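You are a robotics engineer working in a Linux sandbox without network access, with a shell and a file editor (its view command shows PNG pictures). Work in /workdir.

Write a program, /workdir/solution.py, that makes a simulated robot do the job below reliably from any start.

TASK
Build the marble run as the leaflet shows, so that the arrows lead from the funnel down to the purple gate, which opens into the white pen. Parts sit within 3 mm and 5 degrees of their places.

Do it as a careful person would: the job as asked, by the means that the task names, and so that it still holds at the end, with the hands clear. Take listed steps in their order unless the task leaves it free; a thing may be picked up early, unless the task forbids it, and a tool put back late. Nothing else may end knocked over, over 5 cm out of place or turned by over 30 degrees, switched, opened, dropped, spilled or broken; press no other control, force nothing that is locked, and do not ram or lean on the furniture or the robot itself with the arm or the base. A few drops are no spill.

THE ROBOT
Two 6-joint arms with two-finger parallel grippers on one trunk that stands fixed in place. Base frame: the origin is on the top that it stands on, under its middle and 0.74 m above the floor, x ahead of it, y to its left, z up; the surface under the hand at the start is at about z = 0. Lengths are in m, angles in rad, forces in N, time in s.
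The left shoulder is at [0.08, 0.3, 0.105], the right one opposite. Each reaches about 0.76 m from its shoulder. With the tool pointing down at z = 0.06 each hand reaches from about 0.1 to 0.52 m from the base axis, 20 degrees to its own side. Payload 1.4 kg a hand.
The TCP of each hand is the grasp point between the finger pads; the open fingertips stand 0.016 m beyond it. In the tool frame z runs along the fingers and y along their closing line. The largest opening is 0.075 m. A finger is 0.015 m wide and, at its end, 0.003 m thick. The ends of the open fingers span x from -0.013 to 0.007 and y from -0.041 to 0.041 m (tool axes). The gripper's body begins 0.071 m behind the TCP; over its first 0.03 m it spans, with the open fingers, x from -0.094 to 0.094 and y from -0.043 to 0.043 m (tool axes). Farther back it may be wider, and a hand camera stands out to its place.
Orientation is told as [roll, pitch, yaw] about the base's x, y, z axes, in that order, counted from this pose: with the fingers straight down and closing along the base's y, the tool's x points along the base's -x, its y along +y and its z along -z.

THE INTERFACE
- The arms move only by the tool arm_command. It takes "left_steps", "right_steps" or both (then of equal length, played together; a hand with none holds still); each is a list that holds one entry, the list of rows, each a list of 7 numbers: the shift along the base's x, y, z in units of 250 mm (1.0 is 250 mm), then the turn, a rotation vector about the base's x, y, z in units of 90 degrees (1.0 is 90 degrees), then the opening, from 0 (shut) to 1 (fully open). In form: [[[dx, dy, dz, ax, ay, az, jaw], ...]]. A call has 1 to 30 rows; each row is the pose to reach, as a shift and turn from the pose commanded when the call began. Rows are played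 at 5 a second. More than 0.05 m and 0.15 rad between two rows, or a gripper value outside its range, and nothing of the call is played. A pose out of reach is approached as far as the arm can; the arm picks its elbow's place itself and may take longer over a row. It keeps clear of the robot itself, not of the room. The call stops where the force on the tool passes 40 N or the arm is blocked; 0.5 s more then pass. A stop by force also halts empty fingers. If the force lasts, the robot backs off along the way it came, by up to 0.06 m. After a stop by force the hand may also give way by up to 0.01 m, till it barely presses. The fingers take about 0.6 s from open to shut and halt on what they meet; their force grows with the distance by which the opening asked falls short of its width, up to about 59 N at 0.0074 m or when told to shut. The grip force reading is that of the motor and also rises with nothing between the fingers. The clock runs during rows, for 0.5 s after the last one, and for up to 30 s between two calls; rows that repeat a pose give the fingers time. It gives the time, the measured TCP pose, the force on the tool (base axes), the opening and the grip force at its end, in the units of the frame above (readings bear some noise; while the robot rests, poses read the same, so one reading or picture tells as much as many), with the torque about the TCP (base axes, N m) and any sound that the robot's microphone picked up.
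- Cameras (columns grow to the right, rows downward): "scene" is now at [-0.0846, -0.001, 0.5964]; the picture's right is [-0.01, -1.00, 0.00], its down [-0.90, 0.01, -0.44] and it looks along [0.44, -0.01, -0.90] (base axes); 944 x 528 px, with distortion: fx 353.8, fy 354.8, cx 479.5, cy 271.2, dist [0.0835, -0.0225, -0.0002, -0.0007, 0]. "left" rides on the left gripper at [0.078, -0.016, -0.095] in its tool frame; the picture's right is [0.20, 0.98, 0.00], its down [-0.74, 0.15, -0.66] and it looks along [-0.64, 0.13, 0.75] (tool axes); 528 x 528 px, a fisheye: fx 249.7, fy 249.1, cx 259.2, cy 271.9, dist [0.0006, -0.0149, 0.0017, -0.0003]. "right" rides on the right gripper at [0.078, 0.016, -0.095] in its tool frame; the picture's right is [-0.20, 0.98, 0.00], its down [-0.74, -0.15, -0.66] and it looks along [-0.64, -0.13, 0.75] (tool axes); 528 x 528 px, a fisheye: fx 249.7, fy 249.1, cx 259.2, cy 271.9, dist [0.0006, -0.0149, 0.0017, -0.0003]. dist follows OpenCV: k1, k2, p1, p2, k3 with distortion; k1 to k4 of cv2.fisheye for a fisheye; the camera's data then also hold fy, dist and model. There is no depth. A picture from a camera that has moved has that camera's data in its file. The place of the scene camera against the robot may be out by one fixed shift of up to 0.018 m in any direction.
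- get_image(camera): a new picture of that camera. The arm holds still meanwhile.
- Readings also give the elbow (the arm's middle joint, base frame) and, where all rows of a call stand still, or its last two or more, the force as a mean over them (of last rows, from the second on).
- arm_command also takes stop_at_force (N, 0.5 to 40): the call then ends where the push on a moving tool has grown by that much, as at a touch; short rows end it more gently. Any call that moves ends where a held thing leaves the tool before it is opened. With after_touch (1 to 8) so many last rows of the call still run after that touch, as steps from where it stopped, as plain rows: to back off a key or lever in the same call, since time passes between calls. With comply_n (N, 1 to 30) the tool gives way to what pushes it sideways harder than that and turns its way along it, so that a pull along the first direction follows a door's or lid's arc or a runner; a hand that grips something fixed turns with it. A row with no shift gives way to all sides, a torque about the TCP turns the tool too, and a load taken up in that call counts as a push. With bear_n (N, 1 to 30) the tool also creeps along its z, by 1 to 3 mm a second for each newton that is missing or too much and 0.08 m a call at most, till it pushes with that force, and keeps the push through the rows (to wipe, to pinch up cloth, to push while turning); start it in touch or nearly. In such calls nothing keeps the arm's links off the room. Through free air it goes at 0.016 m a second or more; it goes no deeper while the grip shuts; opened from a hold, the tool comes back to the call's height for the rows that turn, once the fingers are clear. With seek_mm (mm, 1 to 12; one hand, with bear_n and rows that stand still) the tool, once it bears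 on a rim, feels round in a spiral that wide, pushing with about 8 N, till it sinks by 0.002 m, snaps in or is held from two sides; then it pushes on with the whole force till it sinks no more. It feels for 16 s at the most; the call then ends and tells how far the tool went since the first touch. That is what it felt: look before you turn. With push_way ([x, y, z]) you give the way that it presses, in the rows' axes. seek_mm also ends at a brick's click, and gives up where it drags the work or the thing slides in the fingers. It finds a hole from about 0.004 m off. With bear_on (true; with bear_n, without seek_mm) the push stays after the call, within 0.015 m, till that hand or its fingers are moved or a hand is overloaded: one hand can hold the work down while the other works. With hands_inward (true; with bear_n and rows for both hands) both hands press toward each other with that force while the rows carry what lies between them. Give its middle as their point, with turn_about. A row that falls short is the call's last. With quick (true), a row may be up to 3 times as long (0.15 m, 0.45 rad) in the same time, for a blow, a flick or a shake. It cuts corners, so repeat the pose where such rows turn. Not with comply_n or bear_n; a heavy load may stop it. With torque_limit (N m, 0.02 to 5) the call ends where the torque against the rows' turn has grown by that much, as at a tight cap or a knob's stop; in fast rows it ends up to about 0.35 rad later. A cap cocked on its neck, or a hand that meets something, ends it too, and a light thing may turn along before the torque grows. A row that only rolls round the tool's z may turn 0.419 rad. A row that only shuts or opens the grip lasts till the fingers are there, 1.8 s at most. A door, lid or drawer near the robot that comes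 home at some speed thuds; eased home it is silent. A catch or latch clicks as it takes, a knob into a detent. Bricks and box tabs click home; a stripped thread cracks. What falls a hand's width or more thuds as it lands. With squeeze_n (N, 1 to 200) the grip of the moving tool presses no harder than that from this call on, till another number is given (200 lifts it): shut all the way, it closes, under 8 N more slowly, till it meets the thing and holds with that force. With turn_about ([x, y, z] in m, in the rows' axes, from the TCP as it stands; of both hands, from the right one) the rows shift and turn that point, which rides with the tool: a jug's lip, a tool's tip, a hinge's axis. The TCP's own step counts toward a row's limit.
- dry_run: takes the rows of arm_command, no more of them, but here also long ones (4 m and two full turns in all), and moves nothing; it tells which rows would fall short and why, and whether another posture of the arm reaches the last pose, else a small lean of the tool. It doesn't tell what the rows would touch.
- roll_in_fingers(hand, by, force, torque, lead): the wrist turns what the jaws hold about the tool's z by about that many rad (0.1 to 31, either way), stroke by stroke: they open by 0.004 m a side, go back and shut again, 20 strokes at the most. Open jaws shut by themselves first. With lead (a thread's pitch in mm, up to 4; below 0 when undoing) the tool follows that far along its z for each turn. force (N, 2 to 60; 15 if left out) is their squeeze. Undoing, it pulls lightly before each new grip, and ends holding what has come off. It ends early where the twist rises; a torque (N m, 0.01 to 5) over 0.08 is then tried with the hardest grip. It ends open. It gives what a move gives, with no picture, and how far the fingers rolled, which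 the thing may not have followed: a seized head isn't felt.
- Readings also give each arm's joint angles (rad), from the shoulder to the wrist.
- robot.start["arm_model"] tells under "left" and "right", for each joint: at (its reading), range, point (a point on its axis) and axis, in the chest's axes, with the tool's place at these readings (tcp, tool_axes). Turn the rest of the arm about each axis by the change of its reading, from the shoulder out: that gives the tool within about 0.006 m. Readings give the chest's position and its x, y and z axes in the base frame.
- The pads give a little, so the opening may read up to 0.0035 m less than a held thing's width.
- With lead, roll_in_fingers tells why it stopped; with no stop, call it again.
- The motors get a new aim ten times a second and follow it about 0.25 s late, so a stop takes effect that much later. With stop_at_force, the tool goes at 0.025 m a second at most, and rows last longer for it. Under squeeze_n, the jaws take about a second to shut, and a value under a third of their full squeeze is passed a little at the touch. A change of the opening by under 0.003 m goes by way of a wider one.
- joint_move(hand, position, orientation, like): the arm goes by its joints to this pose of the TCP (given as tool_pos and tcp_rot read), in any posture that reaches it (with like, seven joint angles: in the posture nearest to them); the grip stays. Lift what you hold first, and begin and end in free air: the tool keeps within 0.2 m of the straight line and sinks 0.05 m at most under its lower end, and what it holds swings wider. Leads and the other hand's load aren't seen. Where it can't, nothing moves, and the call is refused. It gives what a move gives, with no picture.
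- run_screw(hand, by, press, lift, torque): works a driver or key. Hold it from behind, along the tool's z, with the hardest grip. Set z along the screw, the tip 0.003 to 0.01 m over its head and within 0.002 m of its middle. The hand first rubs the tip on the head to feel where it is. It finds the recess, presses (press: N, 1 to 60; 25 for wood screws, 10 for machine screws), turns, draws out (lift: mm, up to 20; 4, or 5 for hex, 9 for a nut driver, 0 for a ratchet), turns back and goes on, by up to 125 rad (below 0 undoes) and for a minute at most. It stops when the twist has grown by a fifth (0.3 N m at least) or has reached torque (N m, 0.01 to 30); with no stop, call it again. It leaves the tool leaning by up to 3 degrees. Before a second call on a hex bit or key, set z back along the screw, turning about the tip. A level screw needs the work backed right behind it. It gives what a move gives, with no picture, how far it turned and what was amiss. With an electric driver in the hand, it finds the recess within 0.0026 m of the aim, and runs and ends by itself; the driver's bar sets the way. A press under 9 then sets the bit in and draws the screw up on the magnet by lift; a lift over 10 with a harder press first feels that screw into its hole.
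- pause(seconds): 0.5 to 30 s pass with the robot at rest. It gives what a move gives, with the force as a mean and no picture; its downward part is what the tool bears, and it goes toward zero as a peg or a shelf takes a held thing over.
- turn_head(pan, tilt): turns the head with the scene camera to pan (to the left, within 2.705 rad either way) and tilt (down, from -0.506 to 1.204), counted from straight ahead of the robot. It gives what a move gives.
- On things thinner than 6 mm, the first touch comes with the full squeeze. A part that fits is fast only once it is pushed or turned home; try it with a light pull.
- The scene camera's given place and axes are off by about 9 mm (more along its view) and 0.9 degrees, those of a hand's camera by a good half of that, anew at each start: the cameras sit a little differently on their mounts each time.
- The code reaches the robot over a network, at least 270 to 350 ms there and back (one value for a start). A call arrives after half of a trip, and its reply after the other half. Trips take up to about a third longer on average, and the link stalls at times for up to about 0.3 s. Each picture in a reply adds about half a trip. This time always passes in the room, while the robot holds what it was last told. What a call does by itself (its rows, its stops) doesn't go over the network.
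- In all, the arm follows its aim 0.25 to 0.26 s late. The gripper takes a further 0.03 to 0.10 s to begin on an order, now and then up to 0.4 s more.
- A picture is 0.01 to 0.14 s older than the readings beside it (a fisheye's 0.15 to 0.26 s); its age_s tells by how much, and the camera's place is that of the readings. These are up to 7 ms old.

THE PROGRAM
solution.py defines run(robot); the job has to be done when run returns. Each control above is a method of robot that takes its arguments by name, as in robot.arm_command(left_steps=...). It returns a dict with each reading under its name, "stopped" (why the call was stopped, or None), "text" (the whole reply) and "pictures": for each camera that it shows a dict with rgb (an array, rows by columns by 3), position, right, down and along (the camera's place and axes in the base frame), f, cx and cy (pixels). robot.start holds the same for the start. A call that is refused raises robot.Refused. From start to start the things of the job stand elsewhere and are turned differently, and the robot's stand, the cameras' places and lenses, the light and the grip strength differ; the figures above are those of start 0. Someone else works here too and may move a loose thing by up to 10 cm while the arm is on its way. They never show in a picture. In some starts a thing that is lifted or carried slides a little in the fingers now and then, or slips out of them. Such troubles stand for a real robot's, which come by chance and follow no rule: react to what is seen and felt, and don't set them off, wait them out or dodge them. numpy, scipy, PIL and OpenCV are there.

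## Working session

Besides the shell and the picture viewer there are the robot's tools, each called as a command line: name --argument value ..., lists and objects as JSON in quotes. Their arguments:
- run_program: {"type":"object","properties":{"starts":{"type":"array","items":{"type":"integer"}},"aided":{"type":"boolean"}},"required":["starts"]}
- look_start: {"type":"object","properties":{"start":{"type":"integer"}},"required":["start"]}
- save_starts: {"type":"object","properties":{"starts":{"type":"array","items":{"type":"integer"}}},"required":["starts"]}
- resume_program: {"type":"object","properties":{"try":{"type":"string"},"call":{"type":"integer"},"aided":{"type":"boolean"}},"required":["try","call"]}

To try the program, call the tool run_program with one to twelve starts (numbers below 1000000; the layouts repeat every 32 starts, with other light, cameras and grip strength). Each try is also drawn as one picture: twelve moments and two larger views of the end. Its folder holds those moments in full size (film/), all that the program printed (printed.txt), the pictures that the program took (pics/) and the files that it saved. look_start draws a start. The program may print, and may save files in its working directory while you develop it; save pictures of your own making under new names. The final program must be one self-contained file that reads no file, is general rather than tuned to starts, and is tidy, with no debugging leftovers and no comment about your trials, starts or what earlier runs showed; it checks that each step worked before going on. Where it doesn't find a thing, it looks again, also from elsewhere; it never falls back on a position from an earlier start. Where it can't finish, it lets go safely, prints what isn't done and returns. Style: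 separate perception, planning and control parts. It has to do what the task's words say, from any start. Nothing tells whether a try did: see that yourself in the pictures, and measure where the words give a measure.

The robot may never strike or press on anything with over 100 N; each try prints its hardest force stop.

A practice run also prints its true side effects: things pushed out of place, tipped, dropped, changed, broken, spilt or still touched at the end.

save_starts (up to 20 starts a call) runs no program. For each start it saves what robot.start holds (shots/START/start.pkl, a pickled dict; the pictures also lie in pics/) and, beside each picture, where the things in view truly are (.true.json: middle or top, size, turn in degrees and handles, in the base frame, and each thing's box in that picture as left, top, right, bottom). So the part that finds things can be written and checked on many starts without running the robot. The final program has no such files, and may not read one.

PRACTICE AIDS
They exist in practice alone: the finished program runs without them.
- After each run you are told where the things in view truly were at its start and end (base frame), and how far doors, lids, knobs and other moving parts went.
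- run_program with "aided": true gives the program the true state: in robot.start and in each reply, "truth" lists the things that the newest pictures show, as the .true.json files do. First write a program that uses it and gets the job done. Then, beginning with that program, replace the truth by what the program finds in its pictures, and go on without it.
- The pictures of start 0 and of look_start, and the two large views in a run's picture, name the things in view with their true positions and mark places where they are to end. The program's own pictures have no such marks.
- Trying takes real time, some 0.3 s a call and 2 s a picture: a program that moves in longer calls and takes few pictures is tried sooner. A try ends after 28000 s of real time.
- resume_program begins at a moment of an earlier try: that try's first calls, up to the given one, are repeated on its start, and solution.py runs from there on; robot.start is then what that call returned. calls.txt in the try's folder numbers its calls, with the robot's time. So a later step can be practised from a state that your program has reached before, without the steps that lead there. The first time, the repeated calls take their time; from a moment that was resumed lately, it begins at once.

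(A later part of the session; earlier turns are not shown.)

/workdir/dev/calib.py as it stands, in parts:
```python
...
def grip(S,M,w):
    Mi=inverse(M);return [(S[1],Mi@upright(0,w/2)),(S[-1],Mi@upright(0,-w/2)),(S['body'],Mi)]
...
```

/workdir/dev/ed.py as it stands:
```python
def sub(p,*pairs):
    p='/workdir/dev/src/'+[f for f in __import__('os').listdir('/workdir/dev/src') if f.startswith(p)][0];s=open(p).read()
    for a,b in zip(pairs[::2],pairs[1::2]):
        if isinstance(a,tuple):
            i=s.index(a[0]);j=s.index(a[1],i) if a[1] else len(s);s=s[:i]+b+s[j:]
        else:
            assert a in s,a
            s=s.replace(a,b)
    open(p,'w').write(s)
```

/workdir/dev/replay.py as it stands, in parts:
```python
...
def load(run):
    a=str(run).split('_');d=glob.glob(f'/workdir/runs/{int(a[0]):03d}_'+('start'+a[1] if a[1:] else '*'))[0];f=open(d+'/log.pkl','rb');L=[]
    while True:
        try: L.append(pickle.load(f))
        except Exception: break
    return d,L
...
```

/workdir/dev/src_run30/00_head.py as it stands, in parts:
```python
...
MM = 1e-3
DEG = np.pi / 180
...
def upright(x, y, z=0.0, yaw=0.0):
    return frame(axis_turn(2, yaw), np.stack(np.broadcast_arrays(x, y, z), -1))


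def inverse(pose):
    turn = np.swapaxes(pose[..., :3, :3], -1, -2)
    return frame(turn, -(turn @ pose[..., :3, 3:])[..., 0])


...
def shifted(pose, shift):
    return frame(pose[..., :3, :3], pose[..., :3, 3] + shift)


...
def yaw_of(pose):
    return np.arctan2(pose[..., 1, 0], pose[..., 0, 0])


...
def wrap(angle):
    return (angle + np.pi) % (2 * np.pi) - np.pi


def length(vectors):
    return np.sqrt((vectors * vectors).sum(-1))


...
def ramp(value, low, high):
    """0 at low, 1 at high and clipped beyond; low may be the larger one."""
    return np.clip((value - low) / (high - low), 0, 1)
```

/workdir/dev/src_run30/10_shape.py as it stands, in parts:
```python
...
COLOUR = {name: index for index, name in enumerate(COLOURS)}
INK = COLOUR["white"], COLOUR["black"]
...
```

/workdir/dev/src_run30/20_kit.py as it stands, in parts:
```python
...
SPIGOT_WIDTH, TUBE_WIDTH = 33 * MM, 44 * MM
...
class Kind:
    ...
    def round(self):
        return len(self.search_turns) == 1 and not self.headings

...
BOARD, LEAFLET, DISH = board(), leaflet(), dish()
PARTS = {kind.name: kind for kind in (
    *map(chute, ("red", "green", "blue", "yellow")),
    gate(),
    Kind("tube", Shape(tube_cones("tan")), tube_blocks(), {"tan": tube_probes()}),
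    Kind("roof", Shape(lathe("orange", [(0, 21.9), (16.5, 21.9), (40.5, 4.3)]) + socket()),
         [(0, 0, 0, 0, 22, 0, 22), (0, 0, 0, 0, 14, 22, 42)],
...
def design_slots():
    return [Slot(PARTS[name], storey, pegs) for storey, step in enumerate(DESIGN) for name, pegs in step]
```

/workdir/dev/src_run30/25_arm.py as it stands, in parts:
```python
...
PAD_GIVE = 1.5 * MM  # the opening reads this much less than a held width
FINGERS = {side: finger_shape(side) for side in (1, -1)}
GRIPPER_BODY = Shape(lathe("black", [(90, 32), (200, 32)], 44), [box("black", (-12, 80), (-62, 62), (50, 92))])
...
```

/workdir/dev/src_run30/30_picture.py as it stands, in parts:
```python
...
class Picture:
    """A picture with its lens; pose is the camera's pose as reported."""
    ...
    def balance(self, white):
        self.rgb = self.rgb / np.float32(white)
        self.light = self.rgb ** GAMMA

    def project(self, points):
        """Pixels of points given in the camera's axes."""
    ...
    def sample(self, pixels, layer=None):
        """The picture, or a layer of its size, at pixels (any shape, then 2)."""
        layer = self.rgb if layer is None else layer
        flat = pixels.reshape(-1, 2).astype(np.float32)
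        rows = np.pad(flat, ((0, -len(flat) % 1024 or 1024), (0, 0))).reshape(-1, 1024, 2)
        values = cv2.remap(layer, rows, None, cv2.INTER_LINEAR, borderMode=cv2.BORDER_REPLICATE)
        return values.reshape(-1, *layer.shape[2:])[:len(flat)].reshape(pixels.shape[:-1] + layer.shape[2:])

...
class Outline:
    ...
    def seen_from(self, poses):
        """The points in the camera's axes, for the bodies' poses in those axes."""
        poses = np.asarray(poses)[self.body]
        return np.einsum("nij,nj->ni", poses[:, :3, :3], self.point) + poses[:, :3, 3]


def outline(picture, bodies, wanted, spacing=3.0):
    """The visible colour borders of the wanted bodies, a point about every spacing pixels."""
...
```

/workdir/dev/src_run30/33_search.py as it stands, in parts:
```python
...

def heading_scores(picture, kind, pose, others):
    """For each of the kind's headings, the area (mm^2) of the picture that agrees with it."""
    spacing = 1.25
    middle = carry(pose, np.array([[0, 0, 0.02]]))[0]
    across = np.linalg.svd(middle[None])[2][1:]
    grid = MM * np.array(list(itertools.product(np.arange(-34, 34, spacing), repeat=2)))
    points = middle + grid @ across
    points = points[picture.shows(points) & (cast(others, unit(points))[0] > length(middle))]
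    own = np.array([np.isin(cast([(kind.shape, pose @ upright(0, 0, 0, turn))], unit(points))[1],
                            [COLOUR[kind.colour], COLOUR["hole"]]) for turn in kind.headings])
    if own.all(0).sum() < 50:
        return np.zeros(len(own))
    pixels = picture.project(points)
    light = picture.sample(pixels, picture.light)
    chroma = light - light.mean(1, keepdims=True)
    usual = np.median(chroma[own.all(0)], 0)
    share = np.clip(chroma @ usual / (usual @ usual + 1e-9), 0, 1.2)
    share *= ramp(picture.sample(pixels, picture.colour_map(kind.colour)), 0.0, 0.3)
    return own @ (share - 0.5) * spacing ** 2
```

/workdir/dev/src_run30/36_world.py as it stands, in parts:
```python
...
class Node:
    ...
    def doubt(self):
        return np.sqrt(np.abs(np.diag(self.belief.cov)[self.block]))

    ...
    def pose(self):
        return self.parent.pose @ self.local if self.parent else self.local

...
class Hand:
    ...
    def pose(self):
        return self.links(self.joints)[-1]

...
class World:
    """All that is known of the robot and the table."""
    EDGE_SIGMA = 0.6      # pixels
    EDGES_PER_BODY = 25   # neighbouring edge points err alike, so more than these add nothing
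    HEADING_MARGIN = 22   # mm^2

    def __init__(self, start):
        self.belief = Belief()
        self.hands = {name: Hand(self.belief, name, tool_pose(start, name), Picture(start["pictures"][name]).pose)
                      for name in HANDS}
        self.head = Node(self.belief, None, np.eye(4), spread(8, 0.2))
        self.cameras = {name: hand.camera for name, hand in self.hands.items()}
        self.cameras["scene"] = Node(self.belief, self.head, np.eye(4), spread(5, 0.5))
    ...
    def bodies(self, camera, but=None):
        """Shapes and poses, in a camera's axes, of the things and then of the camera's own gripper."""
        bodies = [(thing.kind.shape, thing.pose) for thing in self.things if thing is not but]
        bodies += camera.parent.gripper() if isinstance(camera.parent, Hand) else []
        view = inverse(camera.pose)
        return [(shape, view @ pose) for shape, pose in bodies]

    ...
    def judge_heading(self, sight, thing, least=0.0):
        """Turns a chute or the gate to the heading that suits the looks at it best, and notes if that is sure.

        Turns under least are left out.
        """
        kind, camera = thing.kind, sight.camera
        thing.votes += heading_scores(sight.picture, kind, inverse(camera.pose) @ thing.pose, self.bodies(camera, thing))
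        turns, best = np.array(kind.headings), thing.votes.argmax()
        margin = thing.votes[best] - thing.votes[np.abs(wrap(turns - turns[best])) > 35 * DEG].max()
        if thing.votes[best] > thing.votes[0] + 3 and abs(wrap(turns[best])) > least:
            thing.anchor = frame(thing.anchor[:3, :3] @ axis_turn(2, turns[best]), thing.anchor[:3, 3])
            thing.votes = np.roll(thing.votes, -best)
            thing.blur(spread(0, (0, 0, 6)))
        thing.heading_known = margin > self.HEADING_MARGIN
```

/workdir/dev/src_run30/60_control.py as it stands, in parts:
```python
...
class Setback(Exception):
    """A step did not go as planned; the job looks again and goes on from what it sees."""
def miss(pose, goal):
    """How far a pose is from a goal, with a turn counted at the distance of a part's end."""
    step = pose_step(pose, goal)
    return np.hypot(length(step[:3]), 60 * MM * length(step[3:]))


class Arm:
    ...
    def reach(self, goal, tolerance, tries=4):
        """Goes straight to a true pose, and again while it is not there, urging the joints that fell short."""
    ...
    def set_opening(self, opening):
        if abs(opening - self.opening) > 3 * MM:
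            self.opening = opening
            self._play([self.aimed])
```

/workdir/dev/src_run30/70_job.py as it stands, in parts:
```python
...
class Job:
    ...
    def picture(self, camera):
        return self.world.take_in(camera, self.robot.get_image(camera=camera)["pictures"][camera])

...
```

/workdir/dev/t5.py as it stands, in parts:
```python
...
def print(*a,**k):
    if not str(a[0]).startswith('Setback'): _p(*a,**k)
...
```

View /workdir/runs/030_start129/film.png

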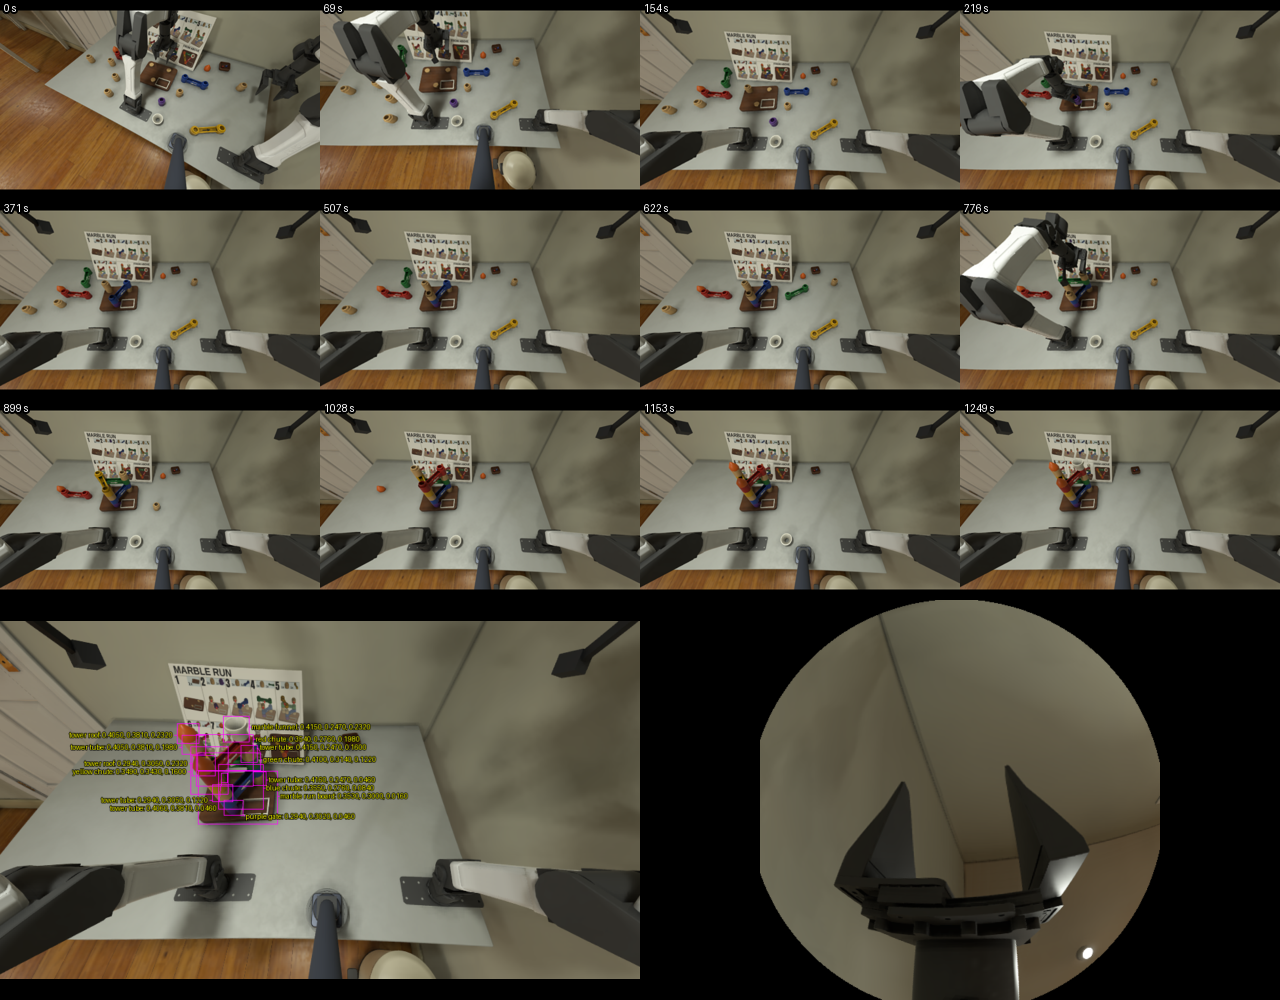

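```bash
cd /workdir/dev; (SRC=src_run30 python3 t5.py 30_129 0 330 -d -q > /tmp/t129.txt 2>&1; SRC=src_run30 python3 t5.py 30_130 0 999 -q > /tmp/t130.txt 2>&1 ) &
cat > chk.py <<'E'
"""chk.py < text: measures 'truly, at the end' lines (or compact: name x y z yaw) against the design"""
from lib import *
import re
for line in sys.stdin:
    T=[(n.strip(),np.array([float(x),float(y),float(z)]),float(a)) for n,x,y,z,a in re.findall(r'([a-z ]+?) middle \[([-\d.]+), ([-\d.]+), ([-\d.]+)\], turned ([-\d.]+)',line)]
    if not T: continue
    b=[t for t in T if 'board' in t[0]][0];B=upright(*b[1][:2],0,b[2]*DEG);out=[];ang=[];dz=[]
    for s in design_slots():
        P=B@s.on_board;c=P[:3,3]+(P[:3,0]*.0035 if s.kind.name=='gate' else 0);c[2]=(.046,.084,.122,.160,.198,.232)[s.storey]
        t=min([t for t in T if s.kind.name in t[0]],key=lambda t:length(c-t[1]),default=None)
        if t is None: out.append([np.nan]*2);continue
        out.append((t[1]-c)[:2]/MM);dz.append(abs(t[1]-c)[2]/MM)
        if s.kind.headings: ang.append(wrap(t[2]*DEG-yaw_of(P))/DEG)
    out=np.array(out);print(line[:4],'parts',np.isfinite(out[:,0]).sum(),'worst %.1f mm, dz %.0f, turn %.0f deg'%(np.nanmax(length(out)),max(dz),np.abs(ang).max() if ang else 0),'top mean',np.nanmean(out[-3:],0).round(1))
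E
python3 chk.py <<'E'
128: board middle [0.409, 0.011, 0.016], turned -90.0; gate middle [0.351, 0.018, 0.046], turned -90.0; funnel middle [0.468, -0.048, 0.232], turned 97.0; roof middle [0.351, 0.021, 0.232], turned -65.0; roof middle [0.469, 0.087, 0.232], turned -56.0
129: board middle [0.353, 0.3, 0.016], turned -86.0; gate middle [0.294, 0.302, 0.046], turned -85.0; funnel middle [0.415, 0.247, 0.232], turned -105.0; roof middle [0.405, 0.381, 0.232], turned 144.0; roof middle [0.294, 0.305, 0.232], turned -21.0
130: board middle [0.245, 0.018, 0.016], turned 17.0; gate middle [0.256, -0.04, 0.046], turned 18.0; funnel middle [0.283, 0.091, 0.232], turned -68.0; roof middle [0.153, 0.052, 0.232], turned 27.0; roof middle [0.252, -0.04, 0.232], turned -65.0
131: board middle [0.334, -0.177, 0.016], turned 76.0; gate middle [0.389, -0.198, 0.046], turned 76.0; funnel middle [0.291, -0.108, 0.232], turned 13.0; roof middle [0.259, -0.239, 0.232], turned -32.0; roof middle [0.389, -0.201, 0.232], turned -85.0
E
cat > t22.py <<'E'
from lib import *
SH={n:k.shape for n,k in {**PARTS,'BOARD':BOARD,'LEAFLET':LEAFLET,'DISH':DISH}.items()};SH.update({'f1':FINGERS[1],'f-1':FINGERS[-1],'body':GRIPPER_BODY})
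D=[d for f in sorted(glob.glob('/workdir/bench/hd_*.pkl')) for d in pickle.load(open(f,'rb'))]
def pic(d):
    p=Picture.__new__(Picture);vars(p).update(d['meta']);p.rgb=cv2.imread(d['file'])[...,::-1].astype(np.float32);p._maps={};p.balance(d['white']);return p
def arrow_scores(picture,kind,pose,others):
    scores=[]
    for turn in kind.headings:
        body=kind.shape,pose@upright(0,0,0,turn)
        borders=outline(picture,[body]+others,[0],spacing=1.0);borders=borders[np.isin(borders.inner,INK)]
        if not len(borders): scores.append(0.);continue
        points=borders.seen_from([body[1]]);px=picture.project(points)
        side=np.maximum(1.3,0.8*MM*picture.focal[0]/length(points))[:,None]*borders.normal
        a,b=picture.sample(px-side),picture.sample(px+side)
        white=borders.inner[0]==COLOUR['white']
        a,b=(a.min(-1),b.min(-1)) if white else (b.max(-1),a.max(-1))
        scores.append((ramp((a-b)/(a+b+0.05),0.05,0.25)-0.5).sum())
    return np.array(scores)
if __name__=='__main__':
  R=[]
  for d in D:
    if d['who'] not in('inspect','take','check_seat','look_at','put_down') : continue
    p=pic(d);k=PARTS[d['kind']];o=[(SH[n],q) for n,q in d['others']];sg=1 if abs(d['err'])<90 else -1
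    a=arrow_scores(p,k,d['pose'],o);h=heading_scores(p,k,d['pose'],o)
    R.append((d['run'],d['i'],d['who'],d['kind'],length(d['pose'][:3,3]),d['support'],sg*(h[0]-h[1]),sg*(a[0]-a[1]),*a[::sg]))
  pickle.dump(R,open('/tmp/R.pkl','wb'))
  V=np.array([r[4:] for r in R]);print(len(R))
  for c,n in((2,'old'),(3,'new')): print(n,np.percentile(V[:,c],[0,.5,1,5,25,50,75,95]).round(1))
  for r in sorted(R,key=lambda r:r[7])[:12]: print(r[:4],np.array(r[4:]))
  print();
  for r in sorted(R,key=lambda r:r[6])[:8]: print(r[:4],np.array(r[4:]))
  for who in ('look_at','take','check_seat'):
    S=np.array([r[4:] for r in R if r[2]==who and r[4]<.2]);print(who,len(S),np.percentile(S[:,2],[5,25,50,75]),np.percentile(S[:,3],[5,25,50,75]))
E
time python3 t22.py
```

```text
128: parts 4 worst 2.2 mm, dz 0, turn 0 deg top mean [ 0.9 -1. ]
129: parts 4 worst 1.0 mm, dz 0, turn 1 deg top mean [-0.4 -0.3]
130: parts 4 worst 1.1 mm, dz 0, turn 1 deg top mean [-0.4  0.6]
131: parts 4 worst 1.0 mm, dz 0, turn 0 deg top mean [ 0.3 -0.7]
1070
old [-35.8 -10.   -7.1  -1.3   0.   12.8  29.4  45.2]
new [-6.7 -4.9 -2.9  0.   0.8 36.6 53.2 69.9]
('24_20', 347, 'check_seat', 'yellow chute') [  0.16   0.77   0.14  -6.71 -10.1   -3.39]
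('25_46', 215, 'check_seat', 'green chute') [ 0.19  0.89  0.   -6.29 -8.79 -2.5 ]
('25_46', 193, 'take', 'green chute') [ 0.19  0.94  1.05 -5.51 -5.66 -0.15]
('25_51', 95, 'check_seat', 'blue chute') [ 0.26  0.95  1.04 -5.36  3.64  9.  ]
('25_44', 18, 'take', 'blue chute') [ 0.27  0.91  3.61 -5.14  8.86 14.  ]
('26_28', 386, 'take', 'green chute') [ 0.19  0.91 -0.52 -4.98  3.53  8.51]
('24_20', 495, 'check_seat', 'red chute') [ 0.3   0.77 -4.74 -4.72  4.13  8.85]
('25_50', 121, 'take', 'blue chute') [ 0.19  0.93  0.   -4.14 -5.33 -1.19]
('24_20', 330, 'take', 'yellow chute') [ 0.19  0.9  -1.3  -3.85 -7.04 -3.18]
('26_28', 519, 'check_seat', 'green chute') [ 0.25  0.89  3.17 -3.    1.45  4.45]
('24_20', 326, 'take', 'yellow chute') [ 0.2   0.92 -0.87 -2.98  1.66  4.64]
('25_54', 27, 'look_at', 'red chute') [ 0.23  0.62  0.12 -2.85 -7.57 -4.72]

('26_28', 335, 'take', 'green chute') [  0.2    0.95 -35.82  63.12  55.79  -7.32]
('25_53', 170, 'take', 'green chute') [  0.2    0.93 -20.5   46.36  47.69   1.33]
('26_28', 524, 'take', 'red chute') [  0.2    0.97 -17.19  59.65  65.7    6.05]
('25_44', 285, 'take', 'red chute') [  0.19   0.97 -16.03  59.34  62.75   3.42]
('25_51', 55, 'look_at', 'blue chute') [  0.29   0.72 -12.59  -1.68   7.42   9.1 ]
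('24_10', 219, 'take', 'green chute') [  0.2    0.92 -10.02  64.97  36.72 -28.25]
('24_11', 178, 'take', 'blue chute') [  0.2    0.89  -9.9   47.58  35.87 -11.71]
('25_50', 339, 'check_seat', 'blue chute') [ 0.27  0.86 -8.6  19.26 33.66 14.4 ]
look_at 58 [-0.27 12.54 23.24 36.85] [ 0.   39.26 52.22 66.39]
take 238 [-5.23  0.    0.   14.96] [ 0.    0.   30.02 53.97]
check_seat 107 [-1.43  0.41 14.99 28.4 ] [ 0.   20.87 39.46 53.67]
real	1m13.826s
user	1m10.615s
sys	0m1.862s
```

```bash
cd /workdir/dev; cat > e1.py <<'E'
from ed import sub
sub('33','''def heading_scores(picture, kind, pose, others):
    """For each of the kind's headings, the area (mm^2) of the picture that agrees with it."""''','''def arrow_scores(picture, kind, pose, others):
    """For each of a chute's headings, how many points of its arrows' outline the picture bears out, less the others."""
    scores = []
    for turn in kind.headings:
        turned = pose @ upright(0, 0, 0, turn)
        borders = outline(picture, [(kind.shape, turned)] + others, [0], spacing=1.0)
        borders = borders[np.isin(borders.inner, INK)]
        points = borders.seen_from([turned])
        side = np.maximum(1.3, 0.8 * MM * picture.focal[0] / length(points))[:, None] * borders.normal
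        ink, ground = (picture.sample(picture.project(points) + sign * side) for sign in (-1, 1))
        light, dark = np.where(borders.inner == COLOUR["white"], [ink.min(1), ground.min(1)], [ground.max(1), ink.max(1)])
        scores.append((ramp((light - dark) / (light + dark + 0.05), 0.05, 0.25) - 0.5).sum())
    return np.array(scores)


def spout_scores(picture, kind, pose, others):
    """For each of the gate's headings, the area (mm^2) of the picture that agrees with it."""''')
sub('36','''        thing.votes += heading_scores(sight.picture, kind, inverse(camera.pose) @ thing.pose, self.bodies(camera, thing))''','''        scores = arrow_scores if len(kind.sockets) == 2 else spout_scores
        thing.votes += scores(sight.picture, kind, inverse(camera.pose) @ thing.pose, self.bodies(camera, thing))''','''    HEADING_MARGIN = 22   # mm^2''','''    HEADING_MARGIN = 22   # lead in the votes that settles a heading''')
E
python3 e1.py; rm e1.py; sed -i 's/heading_scores(p,k/spout_scores(p,k/; /^def arrow_scores/,/return np.array(scores)/d' t22.py; python3 t22.py | head -3; grep -n "SETBACK" /tmp/t129.txt; awk '$1>=150 && $1<=235' /tmp/t129.txt | cut -c1-210
```

```text
1070
old [-35.8 -10.   -7.1  -1.3   0.   12.8  29.4  45.2]
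new [-6.7 -4.9 -2.9  0.   0.8 36.6 53.2 69.9]
199:189 SETBACK the fingers did not close on the green chute
227:215 SETBACK the fingers did not close on the green chute
275:261 SETBACK the fingers did not close on the green chute
150 l relax/let_go 2 P [354.4 274.1  82.3] F [-1. -0.  0.] q [-0.09, 0.14, 0.26, -0.52, -0.08, -0.38] w27.4  
151 l set_opening/back_off 1 P [354.4 274.1  82.3] F [-1. -0.  0.] q [-0.09, 0.14, 0.26, -0.52, -0.08, -0.38] w58.2  
152 l back_off/let_go 5 P [344.4 278.9 139.1] F [-3. -0. -3.] q [-0.08, 0.1, 0.08, -0.3, -0.09, -0.39] w58.2  
153   look check_seat/seat blu:0.95/334 gat:0.88/25
154 l park/park_both 18 P [301.5 298.5 598.8] F [ 0. -0.  4.] q [-0.01, -0.35, -0.67, -0.74, 0.02, -0.0] w58.2  
155   scene 17 
156 l set_opening/look_at 1 P [300.9 299.  599.3] F [ 1. -1.  1.] q [-0.01, -0.35, -0.67, -0.74, 0.01, -0.0] w75.1  
157 l look_at/inspect 25 P [495.8 561.9  71.9] F [ 0. -0.  1.] q [0.55, 0.65, -0.35, -0.8, -0.03, -0.05] w75.1  
158   look look_at/inspect gre:0.95/321 red:0.64/109
158   look inspect/find_heading gre:0.95/319 red:0.64/110
159 l look_at/inspect 20 P [508.4 594.4  82.2] F [-5. -6. -1.] q [0.8, 0.94, -0.78, -0.29, -0.51, 1.83] w75.1  
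160   look look_at/inspect gre:0.96/258 tub:0.98/21
160   look inspect/find_heading gre:0.96/259 tub:0.98/23
161 l park/park_both 28 P [306.  299.2 593.6] F [0. 1. 0.] q [-0.0, -0.36, -0.64, -0.75, -0.0, 0.01] w75.1  
162   scene 17 
162 MOVE left tube [296.3 653.7  -0. ] -> tube on C in storey 3 tilt 20 cost 0.0
163 l take/advance 24 P [284.3 637.5  86.1] F [ 1. -1.  1.] q [0.99, 0.37, -0.04, -0.65, -0.08, -0.2] w75.1  
164   look take/advance tub:0.92/152 red:0.93/239
165 l take/advance 2 P [281.7 638.4  83.1] F [ 0. -2. -0.] q [1.0, 0.38, -0.04, -0.65, -0.08, -0.21] w75.1  
166 l take/advance 5 P [295.2 654.2  28.5] F [0. 0. 1.] q [0.99, 0.5, 0.01, -0.82, -0.08, -0.21] w75.1  
167 l set_opening/take 1 P [296.4 653.1  26.8] F [-0. -1.  1.] q [0.98, 0.5, 0.01, -0.83, -0.07, -0.2] w42.5  
168 l take/advance 5 P [296.  652.8  76.7] F [ 0. -0. -1.] q [0.98, 0.47, -0.15, -0.63, -0.07, -0.2] w42.5  
169   look check_load/take tub:0.80/176 red:0.94/237
170 l bring/seat 17 P [296.1 303.  159.8] F [2. 0. 1.] q [0.02, -0.26, 0.33, -0.4, -0.01, 0.02] w42.5  
171   look check_load/bring tub:0.73/160 blu:0.90/228
172 l lower_on/seat 5 P [292.  303.6 143. ] F [ 3. -0.  1.] q [0.02, -0.27, 0.41, -0.45, -0.0, 0.02] w42.5  
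173   look check_load/lower_on tub:0.72/167 blu:0.88/147
174 l lower_on/seat 10 P [293.9 303.5 124.4] F [ 1. -0.  1.] q [0.02, -0.25, 0.47, -0.51, -0.01, 0.02] w42.5  
175 l lower_on/seat 4 P [292.5 303.8 122.8] F [-1. -0.  4.] q [0.02, -0.27, 0.49, -0.53, -0.0, 0.02] w42.5  
176 l relax/lower_on 2 P [292.8 303.8 122.9] F [ 1. -0.  1.] q [0.02, -0.27, 0.49, -0.53, -0.0, 0.02] w42.5  
177   look lower_on/seat tub:0.77/168 blu:0.90/127
178 l relax/let_go 2 P [293.  304.  123.1] F [ 0. -1.  0.] q [0.02, -0.27, 0.49, -0.53, -0.0, 0.02] w42.5  
179 l set_opening/back_off 1 P [293.  304.  123.3] F [-1. -0.  0.] q [0.02, -0.27, 0.49, -0.53, -0.0, 0.02] w74.3  
180 l back_off/let_go 5 P [272.4 302.3 178.3] F [ 0.  1. -2.] q [0.01, -0.32, 0.3, -0.29, -0.0, 0.02] w74.3  
181   look check_seat/seat tub:0.93/141 blu:0.86/139
182 l park/park_both 17 P [303.5 300.  594.3] F [-1. -0. -2.] q [-0.01, -0.36, -0.65, -0.74, 0.01, 0.0] w74.3  
183   scene 17 
183 MOVE left green chute [529.3 581.8   0. ] -> green chute on A-B in storey 3 tilt 30 cost 10.4
184 l set_opening/take 1 P [301.6 299.5 597.5] F [ 0. -0. -2.] q [-0.01, -0.35, -0.66, -0.74, 0.0, 0.0] w63.2  
185 l take/advance 22 P [457.3 533.9 107.6] F [1. 0. 1.] q [0.47, 0.54, -0.34, -0.54, 0.35, 0.72] w63.2  
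186   look take/advance gre:0.89/293 red:0.92/285
187 l take/advance 6 P [462.3 563.1  56.6] F [-0. -0.  1.] q [0.52, 0.62, -0.28, -0.71, 0.34, 0.68] w63.2  
188 l take/advance 2 P [462.6 563.1  53.2] F [-4. -1. -1.] q [0.52, 0.63, -0.28, -0.71, 0.34, 0.68] w63.2  
189 l set_opening/take 1 P [462.2 564.2  52.5] F [-2. -1.  0.] q [0.52, 0.64, -0.28, -0.71, 0.35, 0.68] w36.7  
189 SETBACK the fingers did not close on the green chute
192 l set_opening/back_off 1 P [462.3 564.2  52.4] F [-3. -1.  0.] q [0.52, 0.63, -0.28, -0.71, 0.35, 0.68] w62.9  
193 l back_off/withdraw 5 P [454.5 534.3  99.8] F [ 0.  0. -3.] q [0.47, 0.55, -0.33, -0.54, 0.36, 0.72] w62.9  
194 l park/park_both 22 P [303.6 300.3 595.1] F [-0.  2. -3.] q [-0.0, -0.36, -0.65, -0.74, -0.0, 0.0] w62.9  
197   scene 17 
198 l set_opening/look_at 1 P [303.  299.3 595.6] F [ 0. -1.  1.] q [0.0, -0.36, -0.65, -0.75, -0.01, 0.0] w74.8  
199 l look_at/close_look 22 P [474.3 549.1 109.9] F [ 1. -0.  1.] q [0.55, 0.53, -0.33, -0.71, -0.03, -0.05] w74.8  
200   look look_at/close_look gre:0.89/279 red:0.84/177
200   look complete/examine gre:0.89/279 gre:0.89/278
201 l park/park_both 22 P [300.6 300.3 599.8] F [1. 1. 2.] q [-0.01, -0.36, -0.67, -0.75, 0.01, -0.0] w74.8  
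202   scene 17 
203 l look_at/inspect 25 P [497.2 559.8  73.1] F [-1. -1.  0.] q [0.54, 0.64, -0.36, -0.79, -0.03, -0.04] w74.8  
204   look look_at/inspect gre:0.94/321 red:0.64/107
204   look inspect/find_heading gre:0.95/321 red:0.66/106
205 l look_at/inspect 20 P [508.4 593.9  80.2] F [-3. -5. -2.] q [0.8, 0.95, -0.8, -0.28, -0.51, 1.82] w74.8  
206   look look_at/inspect gre:0.95/265 tub:0.89/23
206   look inspect/find_heading gre:0.95/267 tub:0.96/25
207 l park/park_both 28 P [304.6 300.7 594.2] F [ 1.  1. -3.] q [-0.01, -0.36, -0.63, -0.76, 0.01, 0.0] w74.8  
208   scene 17 
208 MOVE left green chute [530.1 582.1   0. ] -> green chute on A-B in storey 3 tilt 30 cost 12.7
209 l set_opening/take 1 P [303.4 300.1 595. ] F [ 1. -1.  1.] q [0.0, -0.36, -0.64, -0.75, -0.01, 0.0] w63.1  
210 l take/advance 22 P [464.  532.8 107.5] F [4. 1. 1.] q [0.45, 0.66, -0.56, -0.33, 0.44, 1.03] w63.1  
211   look take/advance gre:0.90/304 red:0.94/237
212 l take/advance 6 P [464.2 562.3  57. ] F [ 0. -0.  1.] q [0.5, 0.7, -0.42, -0.54, 0.43, 0.97] w63.1  
213 l take/advance 2 P [462.8 562.9  50.8] F [-2. -2. -1.] q [0.5, 0.72, -0.42, -0.53, 0.43, 0.97] w63.1  
214 l take/advance 2 P [463.4 562.8  52.7] F [-1. -0. -2.] q [0.5, 0.72, -0.43, -0.53, 0.43, 0.97] w63.1  
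215 l set_opening/take 1 P [463.5 562.7  53.3] F [-1. -1.  1.] q [0.5, 0.72, -0.43, -0.52, 0.43, 0.97] w36.9  
215 SETBACK the fingers did not close on the green chute
218 l set_opening/back_off 1 P [464.4 563.1  54.3] F [ 0.  1. -1.] q [0.5, 0.71, -0.43, -0.53, 0.43, 0.97] w62.7  
219 l back_off/withdraw 5 P [464.1 532.3 100.8] F [-1.  0. -1.] q [0.44, 0.68, -0.55, -0.33, 0.44, 1.03] w62.7  
220 l park/park_both 22 P [302.5 301.1 597.3] F [ 0. -0. -3.] q [0.0, -0.35, -0.66, -0.74, -0.01, 0.01] w62.7  
223   scene 17 
224 l set_opening/look_at 1 P [302.7 300.3 597.1] F [ 1. -0. -1.] q [0.0, -0.36, -0.65, -0.75, -0.0, 0.01] w74.9  
225 l look_at/close_look 22 P [473.5 546.7 106.9] F [-0. -1.  1.] q [0.55, 0.53, -0.31, -0.72, -0.03, -0.05] w74.9  
226   look look_at/close_look gre:0.90/278 red:0.89/186
226   look complete/examine gre:0.89/278 gre:0.90/278
227 l park/park_both 22 P [301.3 302.8 600.2] F [-0.  2.  4.] q [0.01, -0.35, -0.67, -0.75, -0.01, 0.0] w74.9  
228   scene 17 
229 l look_at/inspect 25 P [496.4 559.9  71.4] F [-2. -1.  0.] q [0.55, 0.65, -0.36, -0.79, -0.03, -0.05] w74.9  
230   look look_at/inspect gre:0.93/322 red:0.67/103
230   look inspect/find_heading gre:0.93/320 red:0.65/105
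231 l look_at/inspect 20 P [507.4 594.1  79.7] F [-3. -4. -1.] q [0.81, 0.95, -0.79, -0.29, -0.52, 1.82] w74.9  
232   look look_at/inspect gre:0.94/289 tub:0.91/23
232   look inspect/find_heading gre:0.94/284 tub:0.91/23
233 l park/park_both 28 P [301.9 302.4 597.7] F [0. 1. 2.] q [0.01, -0.36, -0.66, -0.74, -0.01, 0.01] w74.9  
234   scene 17 
234 MOVE left green chute [529.5 581.8   0. ] -> [400.  48.   0.] tilt 30 cost 13.9
235 l set_opening/take 1 P [303.9 302.3 596.9] F [-0.  1. -3.] q [0.01, -0.35, -0.66, -0.74, -0.01, 0.01] w58.0  
```

```bash
cd /workdir/dev; awk '$1>=234 && $1<=300' /tmp/t129.txt | grep -v "park\|inspect" | cut -c1-170; wait; grep -n "SETBACK" /tmp/t130.txt
```

```text
234   scene 17 
234 MOVE left green chute [529.5 581.8   0. ] -> [400.  48.   0.] tilt 30 cost 13.9
235 l set_opening/take 1 P [303.9 302.3 596.9] F [-0.  1. -3.] q [0.01, -0.35, -0.66, -0.74, -0.01, 0.01] w58.0  
236 l take/advance 24 P [498.8 572.6  75.9] F [-4. -3. -1.] q [0.59, 0.71, -0.48, -0.7, -0.19, -0.34] w58.0  
237   look take/advance gre:0.93/313 red:0.81/31
238 l take/advance 5 P [525.1 579.5  22.1] F [-4. -3.  0.] q [0.57, 0.86, -0.54, -0.79, -0.18, -0.33] w58.0  
239 l take/advance 2 P [528.6 581.3  24.2] F [-4. -2. -0.] q [0.57, 0.87, -0.56, -0.79, -0.18, -0.33] w58.0  
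240 l set_opening/take 1 P [528.6 581.3  24. ] F [-2. -1.  0.] q [0.57, 0.87, -0.55, -0.79, -0.18, -0.33] w27.3  
241 l take/advance 5 P [526.  579.7  70.9] F [-4. -2. -2.] q [0.57, 0.88, -0.76, -0.58, -0.18, -0.33] w27.3  
242   look check_load/take gre:0.92/217 roo:0.94/31
244 l bring/put_down 34 P [398.4  50.   77.6] F [ 1. -1.  1.] q [-0.57, 0.33, 0.08, -0.85, -0.25, -0.45] w27.3  
245   look check_load/bring gre:0.96/218 roo:1.00/37
246 l put_down/advance 5 P [397.4  51.   26. ] F [-0.  0.  1.] q [-0.57, 0.38, 0.22, -1.03, -0.25, -0.45] w27.3  
247 l put_down/advance 2 P [398.6  49.9  25.3] F [ 2. -2. -0.] q [-0.57, 0.38, 0.22, -1.04, -0.26, -0.45] w27.3  
248 l put_down/advance 4 P [399.1  49.6  22.7] F [ 1. -1.  6.] q [-0.57, 0.39, 0.23, -1.06, -0.26, -0.45] w27.3  
249 l relax/let_go 2 P [399.3  49.5  23.1] F [ 2. -1.  1.] q [-0.57, 0.39, 0.23, -1.06, -0.26, -0.45] w27.3  
250 l set_opening/back_off 1 P [399.3  49.4  23.1] F [1. 0. 1.] q [-0.57, 0.39, 0.23, -1.06, -0.26, -0.45] w58.5  
251 l back_off/let_go 6 P [382.8  76.4  71.6] F [ 1. -1. -1.] q [-0.53, 0.24, 0.23, -0.89, -0.27, -0.48] w58.5  
252   look put_down/advance gre:0.93/298 roo:1.00/27
254   scene 17 
254 MOVE left green chute [399.9  47.9   0. ] -> green chute on A-B in storey 3 tilt 30 cost 10.3
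255 l set_opening/take 1 P [300.6 301.2 596.7] F [0. 0. 0.] q [-0.02, -0.37, -0.64, -0.75, 0.02, -0.01] w63.4  
256 l take/advance 23 P [401.3 -11.3 109. ] F [-0.  1.  0.] q [-0.79, 0.53, -0.32, -0.57, 0.33, 0.69] w63.4  
257   look take/advance gre:0.92/332 roo:0.98/49
258 l take/advance 6 P [431.5 -10.1  57.4] F [ 0. -1.  2.] q [-0.74, 0.62, -0.28, -0.73, 0.32, 0.65] w63.4  
259 l take/advance 2 P [430.8  -9.5  51.5] F [-4.  4. -2.] q [-0.74, 0.64, -0.28, -0.72, 0.32, 0.64] w63.4  
260 l take/advance 2 P [431.6 -10.3  51.8] F [ 2. -3.  1.] q [-0.74, 0.64, -0.28, -0.73, 0.32, 0.64] w63.4  
261 l set_opening/take 1 P [431.4 -10.1  51.5] F [-3.  3. -0.] q [-0.74, 0.64, -0.28, -0.73, 0.32, 0.65] w37.2  
261 SETBACK the fingers did not close on the green chute
264 l set_opening/back_off 1 P [431.7 -10.6  52.1] F [ 3. -2.  0.] q [-0.74, 0.64, -0.28, -0.73, 0.32, 0.65] w63.0  
265 l back_off/withdraw 6 P [401.9 -11.1  99.2] F [ 0.  0. -1.] q [-0.79, 0.54, -0.32, -0.58, 0.33, 0.69] w63.0  
269   scene 17 
270 l set_opening/look_at 1 P [302.6 302.3 595.5] F [ 1. -1.  0.] q [0.0, -0.36, -0.64, -0.75, 0.0, 0.0] w74.9  
271 l look_at/close_look 22 P [373.6  65.2 125.2] F [ 1. -0.  1.] q [-0.62, 0.5, -0.39, -0.26, -0.01, 0.07] w74.9  
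272   look look_at/close_look gre:0.59/286 tub:0.79/43
272   look complete/examine gre:0.89/295 gre:0.59/286
274   scene 17 
282   scene 17 
282 MOVE left green chute [399.   49.8   0. ] -> green chute on A-B in storey 3 tilt 30 cost 10.4
283 l set_opening/take 1 P [304.1 301.7 593.3] F [ 0. -0. -2.] q [-0.01, -0.36, -0.63, -0.75, 0.02, -0.01] w63.3  
284 l take/advance 20 P [335.7 100.7 107.2] F [0. 0. 1.] q [-0.71, 0.1, 0.23, -0.61, 0.4, 0.89] w63.3  
285   look take/advance gre:0.89/310 blu:0.95/111
286 l take/advance 5 P [362.7 107.9  54.9] F [ 0. -0.  1.] q [-0.65, 0.19, 0.34, -0.83, 0.39, 0.83] w63.3  
287 l set_opening/take 1 P [362.3 107.6  54.1] F [-0.  1.  1.] q [-0.64, 0.19, 0.34, -0.83, 0.38, 0.83] w32.1  
288 l take/advance 5 P [359.7 109.3 103.5] F [-0. -1. -3.] q [-0.64, 0.16, 0.17, -0.62, 0.38, 0.83] w32.1  
289   look check_load/take gre:0.90/340 tub:0.83/44
290 l bring/seat 16 P [401.8 382.3 184.4] F [ 2. -1.  0.] q [0.29, 0.07, -0.03, -0.48, -0.24, -0.46] w32.1  
291   look check_load/bring gre:0.89/344 tub:0.98/87
292 l lower_on/seat 5 P [399.8 381.3 168.4] F [3. 0. 1.] q [0.29, 0.06, 0.04, -0.54, -0.24, -0.45] w32.1  
293   look check_load/lower_on gre:0.87/345 tub:0.93/40
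294 l lower_on/seat 9 P [403.  380.5 153.5] F [2. 0. 0.] q [0.29, 0.05, 0.12, -0.62, -0.25, -0.46] w32.1  
295 l lower_on/seat 4 P [401.7 380.7 150. ] F [2. 1. 5.] q [0.29, 0.05, 0.13, -0.62, -0.25, -0.45] w32.1  
296 l relax/lower_on 2 P [402.1 380.8 150.5] F [1. 0. 0.] q [0.29, 0.05, 0.13, -0.63, -0.25, -0.45] w32.1  
297   look lower_on/seat gre:0.90/343 tub:0.89/40
298 l relax/let_go 2 P [402.1 380.8 150.6] F [ 0. -0. -1.] q [0.29, 0.05, 0.13, -0.63, -0.25, -0.45] w32.1  
299 l set_opening/back_off 1 P [402.1 380.8 150.6] F [2. 0. 0.] q [0.29, 0.05, 0.13, -0.63, -0.25, -0.45] w62.7  
300 l back_off/let_go 6 P [372.1 386.5 201.4] F [ 1. -1. -2.] q [0.34, -0.02, -0.0, -0.41, -0.26, -0.49] w62.7  
283:262 SETBACK the red chute has slipped out of the fingers
285:265 SETBACK the left arm stopped short: stopped in row 1 (left hand): the held thing left the tool; the commanded pose is now the measured one
```

```bash
cd /workdir/dev; cat > e1.py <<'E'
from ed import sub
sub('70',('''        arm.reach(hold, 1.5 * MM)
        if miss(hand.pose, hold) > 6 * MM:''','''        local[1, 3] = inverse(move.grasp)[1, 3]'''),'''        local, yaw_doubt = self.grip(move, hold), thing.doubt[5]
''','''    def take(self, move):''','''    def grip(self, move, hold):
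        """Shuts the fingers on a part and gives its pose in the hand's axes.

        Fingertips that catch the shoulder under a spigot try once more, a little higher.
        """
        hand, thing, arm = move.hand, move.thing, self.arms[move.hand]
        opening = arm.opening
        for goal in (hold, shifted(hold, MM * thing.pose[:3, 2])):
            arm.set_opening(opening)
            arm.reach(goal, 1.5 * MM)
            if miss(hand.pose, goal) > 6 * MM:
                raise Setback(f"the fingers did not get around the {thing.kind.name}")
            local = inverse(hand.pose) @ thing.pose
            arm.set_opening(0.0)
            if move.width == SPIGOT_WIDTH and hand.width > TUBE_WIDTH - 3 * MM:
                move.width = TUBE_WIDTH
            if abs(hand.width + PAD_GIVE - move.width) <= 3 * MM:
                return local
            if not move.width == SPIGOT_WIDTH < hand.width:
                break
        raise Setback(f"the fingers did not close on the {thing.kind.name}")

    def take(self, move):''')
E
python3 e1.py; rm e1.py; sed -n '/def take/,/def check_load/p' src/70_job.py; sleep 45; grep -n "SETBACK" /tmp/t130.txt; awk '$1>=252 && $1<=292' /tmp/t130.txt | cut -c1-250
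```

```text
    def take(self, move):
        hand, thing, arm = move.hand, move.thing, self.arms[move.hand]
        on_tower = thing.pose[2, 3] > FIRST_FOOT / 2
        hold, way = self.choose_hold(hand, thing, (thing.pose @ move.grasp)[None], move.width, on_tower)
        arm.set_opening(way.opening(move.width))
        self.travel(hand, hand.solve(way.entry(hold)))
        thing.blur(NUDGE)
        for _ in range(3):
            sight = self.look(hand)
            if not sight.confirms(thing):
                self.disbelieve(thing, sight)
            hold = thing.pose @ move.grasp
            if miss(hand.pose, way.entry(hold)) < 6 * MM:
                break
            arm.reach(way.entry(hold), 2 * MM)
        self.recheck_heading(sight, thing)
        arm.reach(way.entry(hold), 3 * MM, tries=2)
        self.way_out = hand, arm.opening, way
        thing.stance_known = False
        local, yaw_doubt = self.grip(move, hold), thing.doubt[5]
        local[1, 3] = inverse(move.grasp)[1, 3]
        thing.attach(hand, local, IN_HAND)
        thing.stance_known = True
        thing.blur(np.r_[0, 0, 0, 0, 0, yaw_doubt * (not thing.kind.round)], local[:3, :3])
        self.way_out = None
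        arm.straight(shifted(hand.pose, way.lift(on_tower)))
        self.check_load(hand, thing)

    def check_load(self, hand, thing, doubt=1.0, insist=True):
283:262 SETBACK the red chute has slipped out of the fingers
285:265 SETBACK the left arm stopped short: stopped in row 1 (left hand): the held thing left the tool; the commanded pose is now the measured one
396:372 SETBACK the left arm stopped short: out of reach
410:385 SETBACK the roof is not to be seen where it was
252   look look_at/inspect red:0.98/345 roo:0.81/68
252   look inspect/find_heading red:0.97/345 roo:0.85/67
253 l park/park_both 20 P [316.7 304.3 584.4] F [-0. -2.  0.] q [0.01, -0.35, -0.66, -0.74, -0.0, 0.0] w74.8  
254   scene 17 
254 MOVE left red chute [359.  268.5   0. ] -> red chute on B-C in storey 5 tilt 30 cost 3.9
255 l set_opening/take 1 P [314.8 304.7 586.1] F [ 1. -0.  2.] q [0.0, -0.36, -0.66, -0.74, 0.0, 0.0] w57.8  
256 l take/advance 20 P [357.6 235.2  76.2] F [1. 2. 1.] q [-0.36, 0.2, 0.22, -0.29, 0.48, 1.93] w57.8  
257   look take/advance red:0.93/329 roo:0.97/61
258 l take/advance 6 P [357.8 263.9  22.9] F [-2. -1.  1.] q [-0.27, 0.22, 0.42, -0.55, 0.49, 1.82] w57.8  
259 l take/advance 2 P [358.4 265.9  23.3] F [ 1. -1.  1.] q [-0.27, 0.21, 0.42, -0.55, 0.5, 1.82] w57.8  
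260 l set_opening/take 1 P [358.3 266.   23.2] F [ 2. -0. -1.] q [-0.27, 0.21, 0.42, -0.55, 0.5, 1.82] w27.5  
261 l take/advance 5 P [359.  266.2  75.5] F [-1. -1. -2.] q [-0.27, 0.16, 0.27, -0.34, 0.5, 1.82] w0.0  
262 SETBACK the red chute has slipped out of the fingers
265 SETBACK the left arm stopped short: stopped in row 1 (left hand): the held thing left the tool; the commanded pose is now the measured one
265 l park/park_both 19 P [360.8 266.2  77.4] F [1. 0. 1.] q [-0.26, 0.16, 0.26, -0.34, 0.5, 1.81] w0.0 stopped in row 1 (left hand): the held thing left the tool; the commanded pose is now the measured one 
268 l park/park_both 19 P [315.1 305.1 582.5] F [ 1.  1. -5.] q [-0.01, -0.37, -0.64, -0.75, 0.02, -0.0] w0.0  
271   scene 16 
271   scene 17 
272 l set_opening/look_at 1 P [314.6 305.5 582.7] F [ 0. -3.  0.] q [-0.0, -0.37, -0.64, -0.75, 0.01, -0.0] w74.8  
273 l look_at/close_look 18 P [334.3 276.1 125.5] F [-0.  1. -0.] q [-0.09, -0.01, 0.23, -0.43, 0.0, 0.12] w74.8  
274   look look_at/close_look red:0.92/314 roo:0.93/70
274   look complete/examine red:0.91/312 red:0.92/314
275 l park/park_both 18 P [317.5 303.9 582.6] F [ 1. -2. -5.] q [0.01, -0.35, -0.67, -0.73, -0.01, 0.01] w74.8  
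276   scene 17 
277 l look_at/inspect 20 P [357.5 273.4  84.3] F [1. 1. 1.] q [-0.09, 0.25, 0.12, -0.4, -0.02, 0.12] w74.8  
278   look look_at/inspect red:0.93/314 roo:0.93/69
278   look inspect/find_heading red:0.93/317 roo:0.93/69
279 l park/park_both 20 P [318.2 305.8 582.3] F [ 1. -0. -1.] q [0.02, -0.35, -0.67, -0.73, -0.01, 0.0] w74.8  
280   scene 17 
280 MOVE left red chute [363.7 272.7   0. ] -> [320. 220.   0.] tilt 0 cost 4.9
281 l set_opening/take 1 P [314.9 306.2 586.4] F [-0. -0.  3.] q [0.03, -0.35, -0.67, -0.74, -0.02, 0.0] w57.5  
282 l take/advance 22 P [373.4 290.9  85.7] F [0. 0. 2.] q [-0.17, 0.09, 0.3, -0.42, -0.02, -1.79] w57.5  
283   look take/advance red:0.96/337 roo:0.91/79
284 l take/advance 2 P [371.4 288.7  83.9] F [ 0. -0. -1.] q [-0.18, 0.09, 0.31, -0.43, -0.02, -1.8] w57.5  
285 l take/advance 5 P [371.6 287.7  23.5] F [0. 0. 2.] q [-0.19, 0.15, 0.49, -0.67, -0.01, -1.8] w57.5  
286 l set_opening/take 1 P [371.4 287.7  23.1] F [-1.  2.  2.] q [-0.19, 0.16, 0.49, -0.67, -0.01, -1.8] w27.4  
287 l take/advance 5 P [370.1 287.8  74.4] F [ 0.  0. -2.] q [-0.18, 0.1, 0.34, -0.46, -0.01, -1.8] w27.4  
288   look check_load/take red:0.90/204 roo:0.95/81
289 l bring/put_down 21 P [306.5 212.2  77.1] F [-1.  0.  1.] q [-0.24, 0.07, 0.36, -0.46, -0.01, 0.79] w27.4  
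290   look check_load/bring red:0.81/208 tub:0.76/52
291 l put_down/advance 5 P [305.2 211.9  27.3] F [0. 0. 0.] q [-0.24, 0.13, 0.51, -0.66, -0.01, 0.8] w27.4  
292 l put_down/advance 5 P [304.7 212.3  22.9] F [0. 2. 4.] q [-0.24, 0.13, 0.52, -0.67, -0.01, 0.8] w27.4  
```

```bash
cd /workdir/dev; awk '$1>=362 && $1<=392' /tmp/t130.txt | cut -c1-420
```

```text
362   look lower_on/seat fun:0.85/231 red:0.93/140
363 r relax/let_go 2 P [281.8  91.  247.3] F [-2. -2. -4.] q [1.03, 0.23, -0.37, -0.62, 0.04, 0.07] w57.7  
364 r set_opening/back_off 1 P [281.8  91.  247.3] F [-1.  1.  1.] q [1.03, 0.23, -0.37, -0.62, 0.03, 0.07] w74.7  
365 r back_off/let_go 6 P [262.9  55.2 288. ] F [ 1.  1. -2.] q [1.03, 0.15, -0.45, -0.45, 0.04, 0.07] w74.7  
366   look check_seat/seat fun:0.76/203 red:0.95/151
367 r park/park_both 18 P [ 308.1 -293.9  590.8] F [ 1. -2. -4.] q [0.01, -0.37, -0.64, -0.75, -0.02, 0.0] w74.7  
368   scene 17 
368 MOVE left roof [250.5 328.5  -0. ] -> roof on C in storey 6 tilt 40 cost 1.1
369 l set_opening/take 1 P [313.6 306.3 585. ] F [-0. -2.  0.] q [0.02, -0.36, -0.65, -0.75, -0.02, 0.0] w74.2  
370 l take/advance 25 P [215.3 353.   66.1] F [ 2. -0.  1.] q [0.79, -0.66, 0.96, -0.52, -0.68, -1.26] w74.2  
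371   look take/advance roo:1.00/89 tub:0.71/33
372 SETBACK the left arm stopped short: out of reach
372 l take/advance 6 P [236.2 337.6  35.1] F [-1.  0.  0.] q [0.6, -0.64, 1.09, -0.79, -0.64, -1.03] w74.2  ["left hand out of reach, approached as far as the arm can: row 4 (row 4: the arm would meet the robot's body; short by 0.008 m and 0.0 rad)"]
375 l back_off/withdraw 6 P [201.9 357.7  73.2] F [ 0. -1. -3.] q [0.89, -0.62, 0.91, -0.39, -0.68, -1.39] w74.2  
376 l park/park_both 23 P [314.6 302.1 579.9] F [-0.  3. -5.] q [0.0, -0.37, -0.63, -0.74, -0.01, 0.0] w74.2  
379   scene 17 
380 l look_at/close_look 20 P [219.6 319.9 120.9] F [ 1. -0.  2.] q [0.13, -0.46, 0.59, -0.34, 0.01, 0.15] w74.2  
381   look look_at/close_look roo:0.96/72 tub:0.46/25
381   look complete/examine roo:0.96/73 roo:0.96/72
382 l park/park_both 20 P [325.7 303.7 574.8] F [ 0.  1. -3.] q [0.01, -0.35, -0.63, -0.75, -0.01, 0.0] w74.2  
383   scene 17 tub:0.45/11
383 MOVE right roof [ 243.8 -271.7    0. ] -> roof on C in storey 6 tilt 40 cost 1.1
384 r take/advance 24 P [ 213.6 -243.2   64.8] F [1. 0. 1.] q [0.81, -0.51, 0.9, -0.42, -0.7, -1.49] w74.7  
385   look take/advance roo:0.00/86
385 SETBACK the roof is not to be seen where it was
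388 r park/park_both 24 P [ 316.8 -293.1  588. ] F [ 0.  1. -3.] q [0.01, -0.34, -0.65, -0.74, -0.02, 0.0] w74.7  
391   scene 16 
391   scene 17 
392 r look_at/close_look 21 P [ 198.6 -203.6  122.2] F [2. 1. 1.] q [0.59, -0.4, 0.56, -0.33, -0.02, -0.04] w74.7  
```

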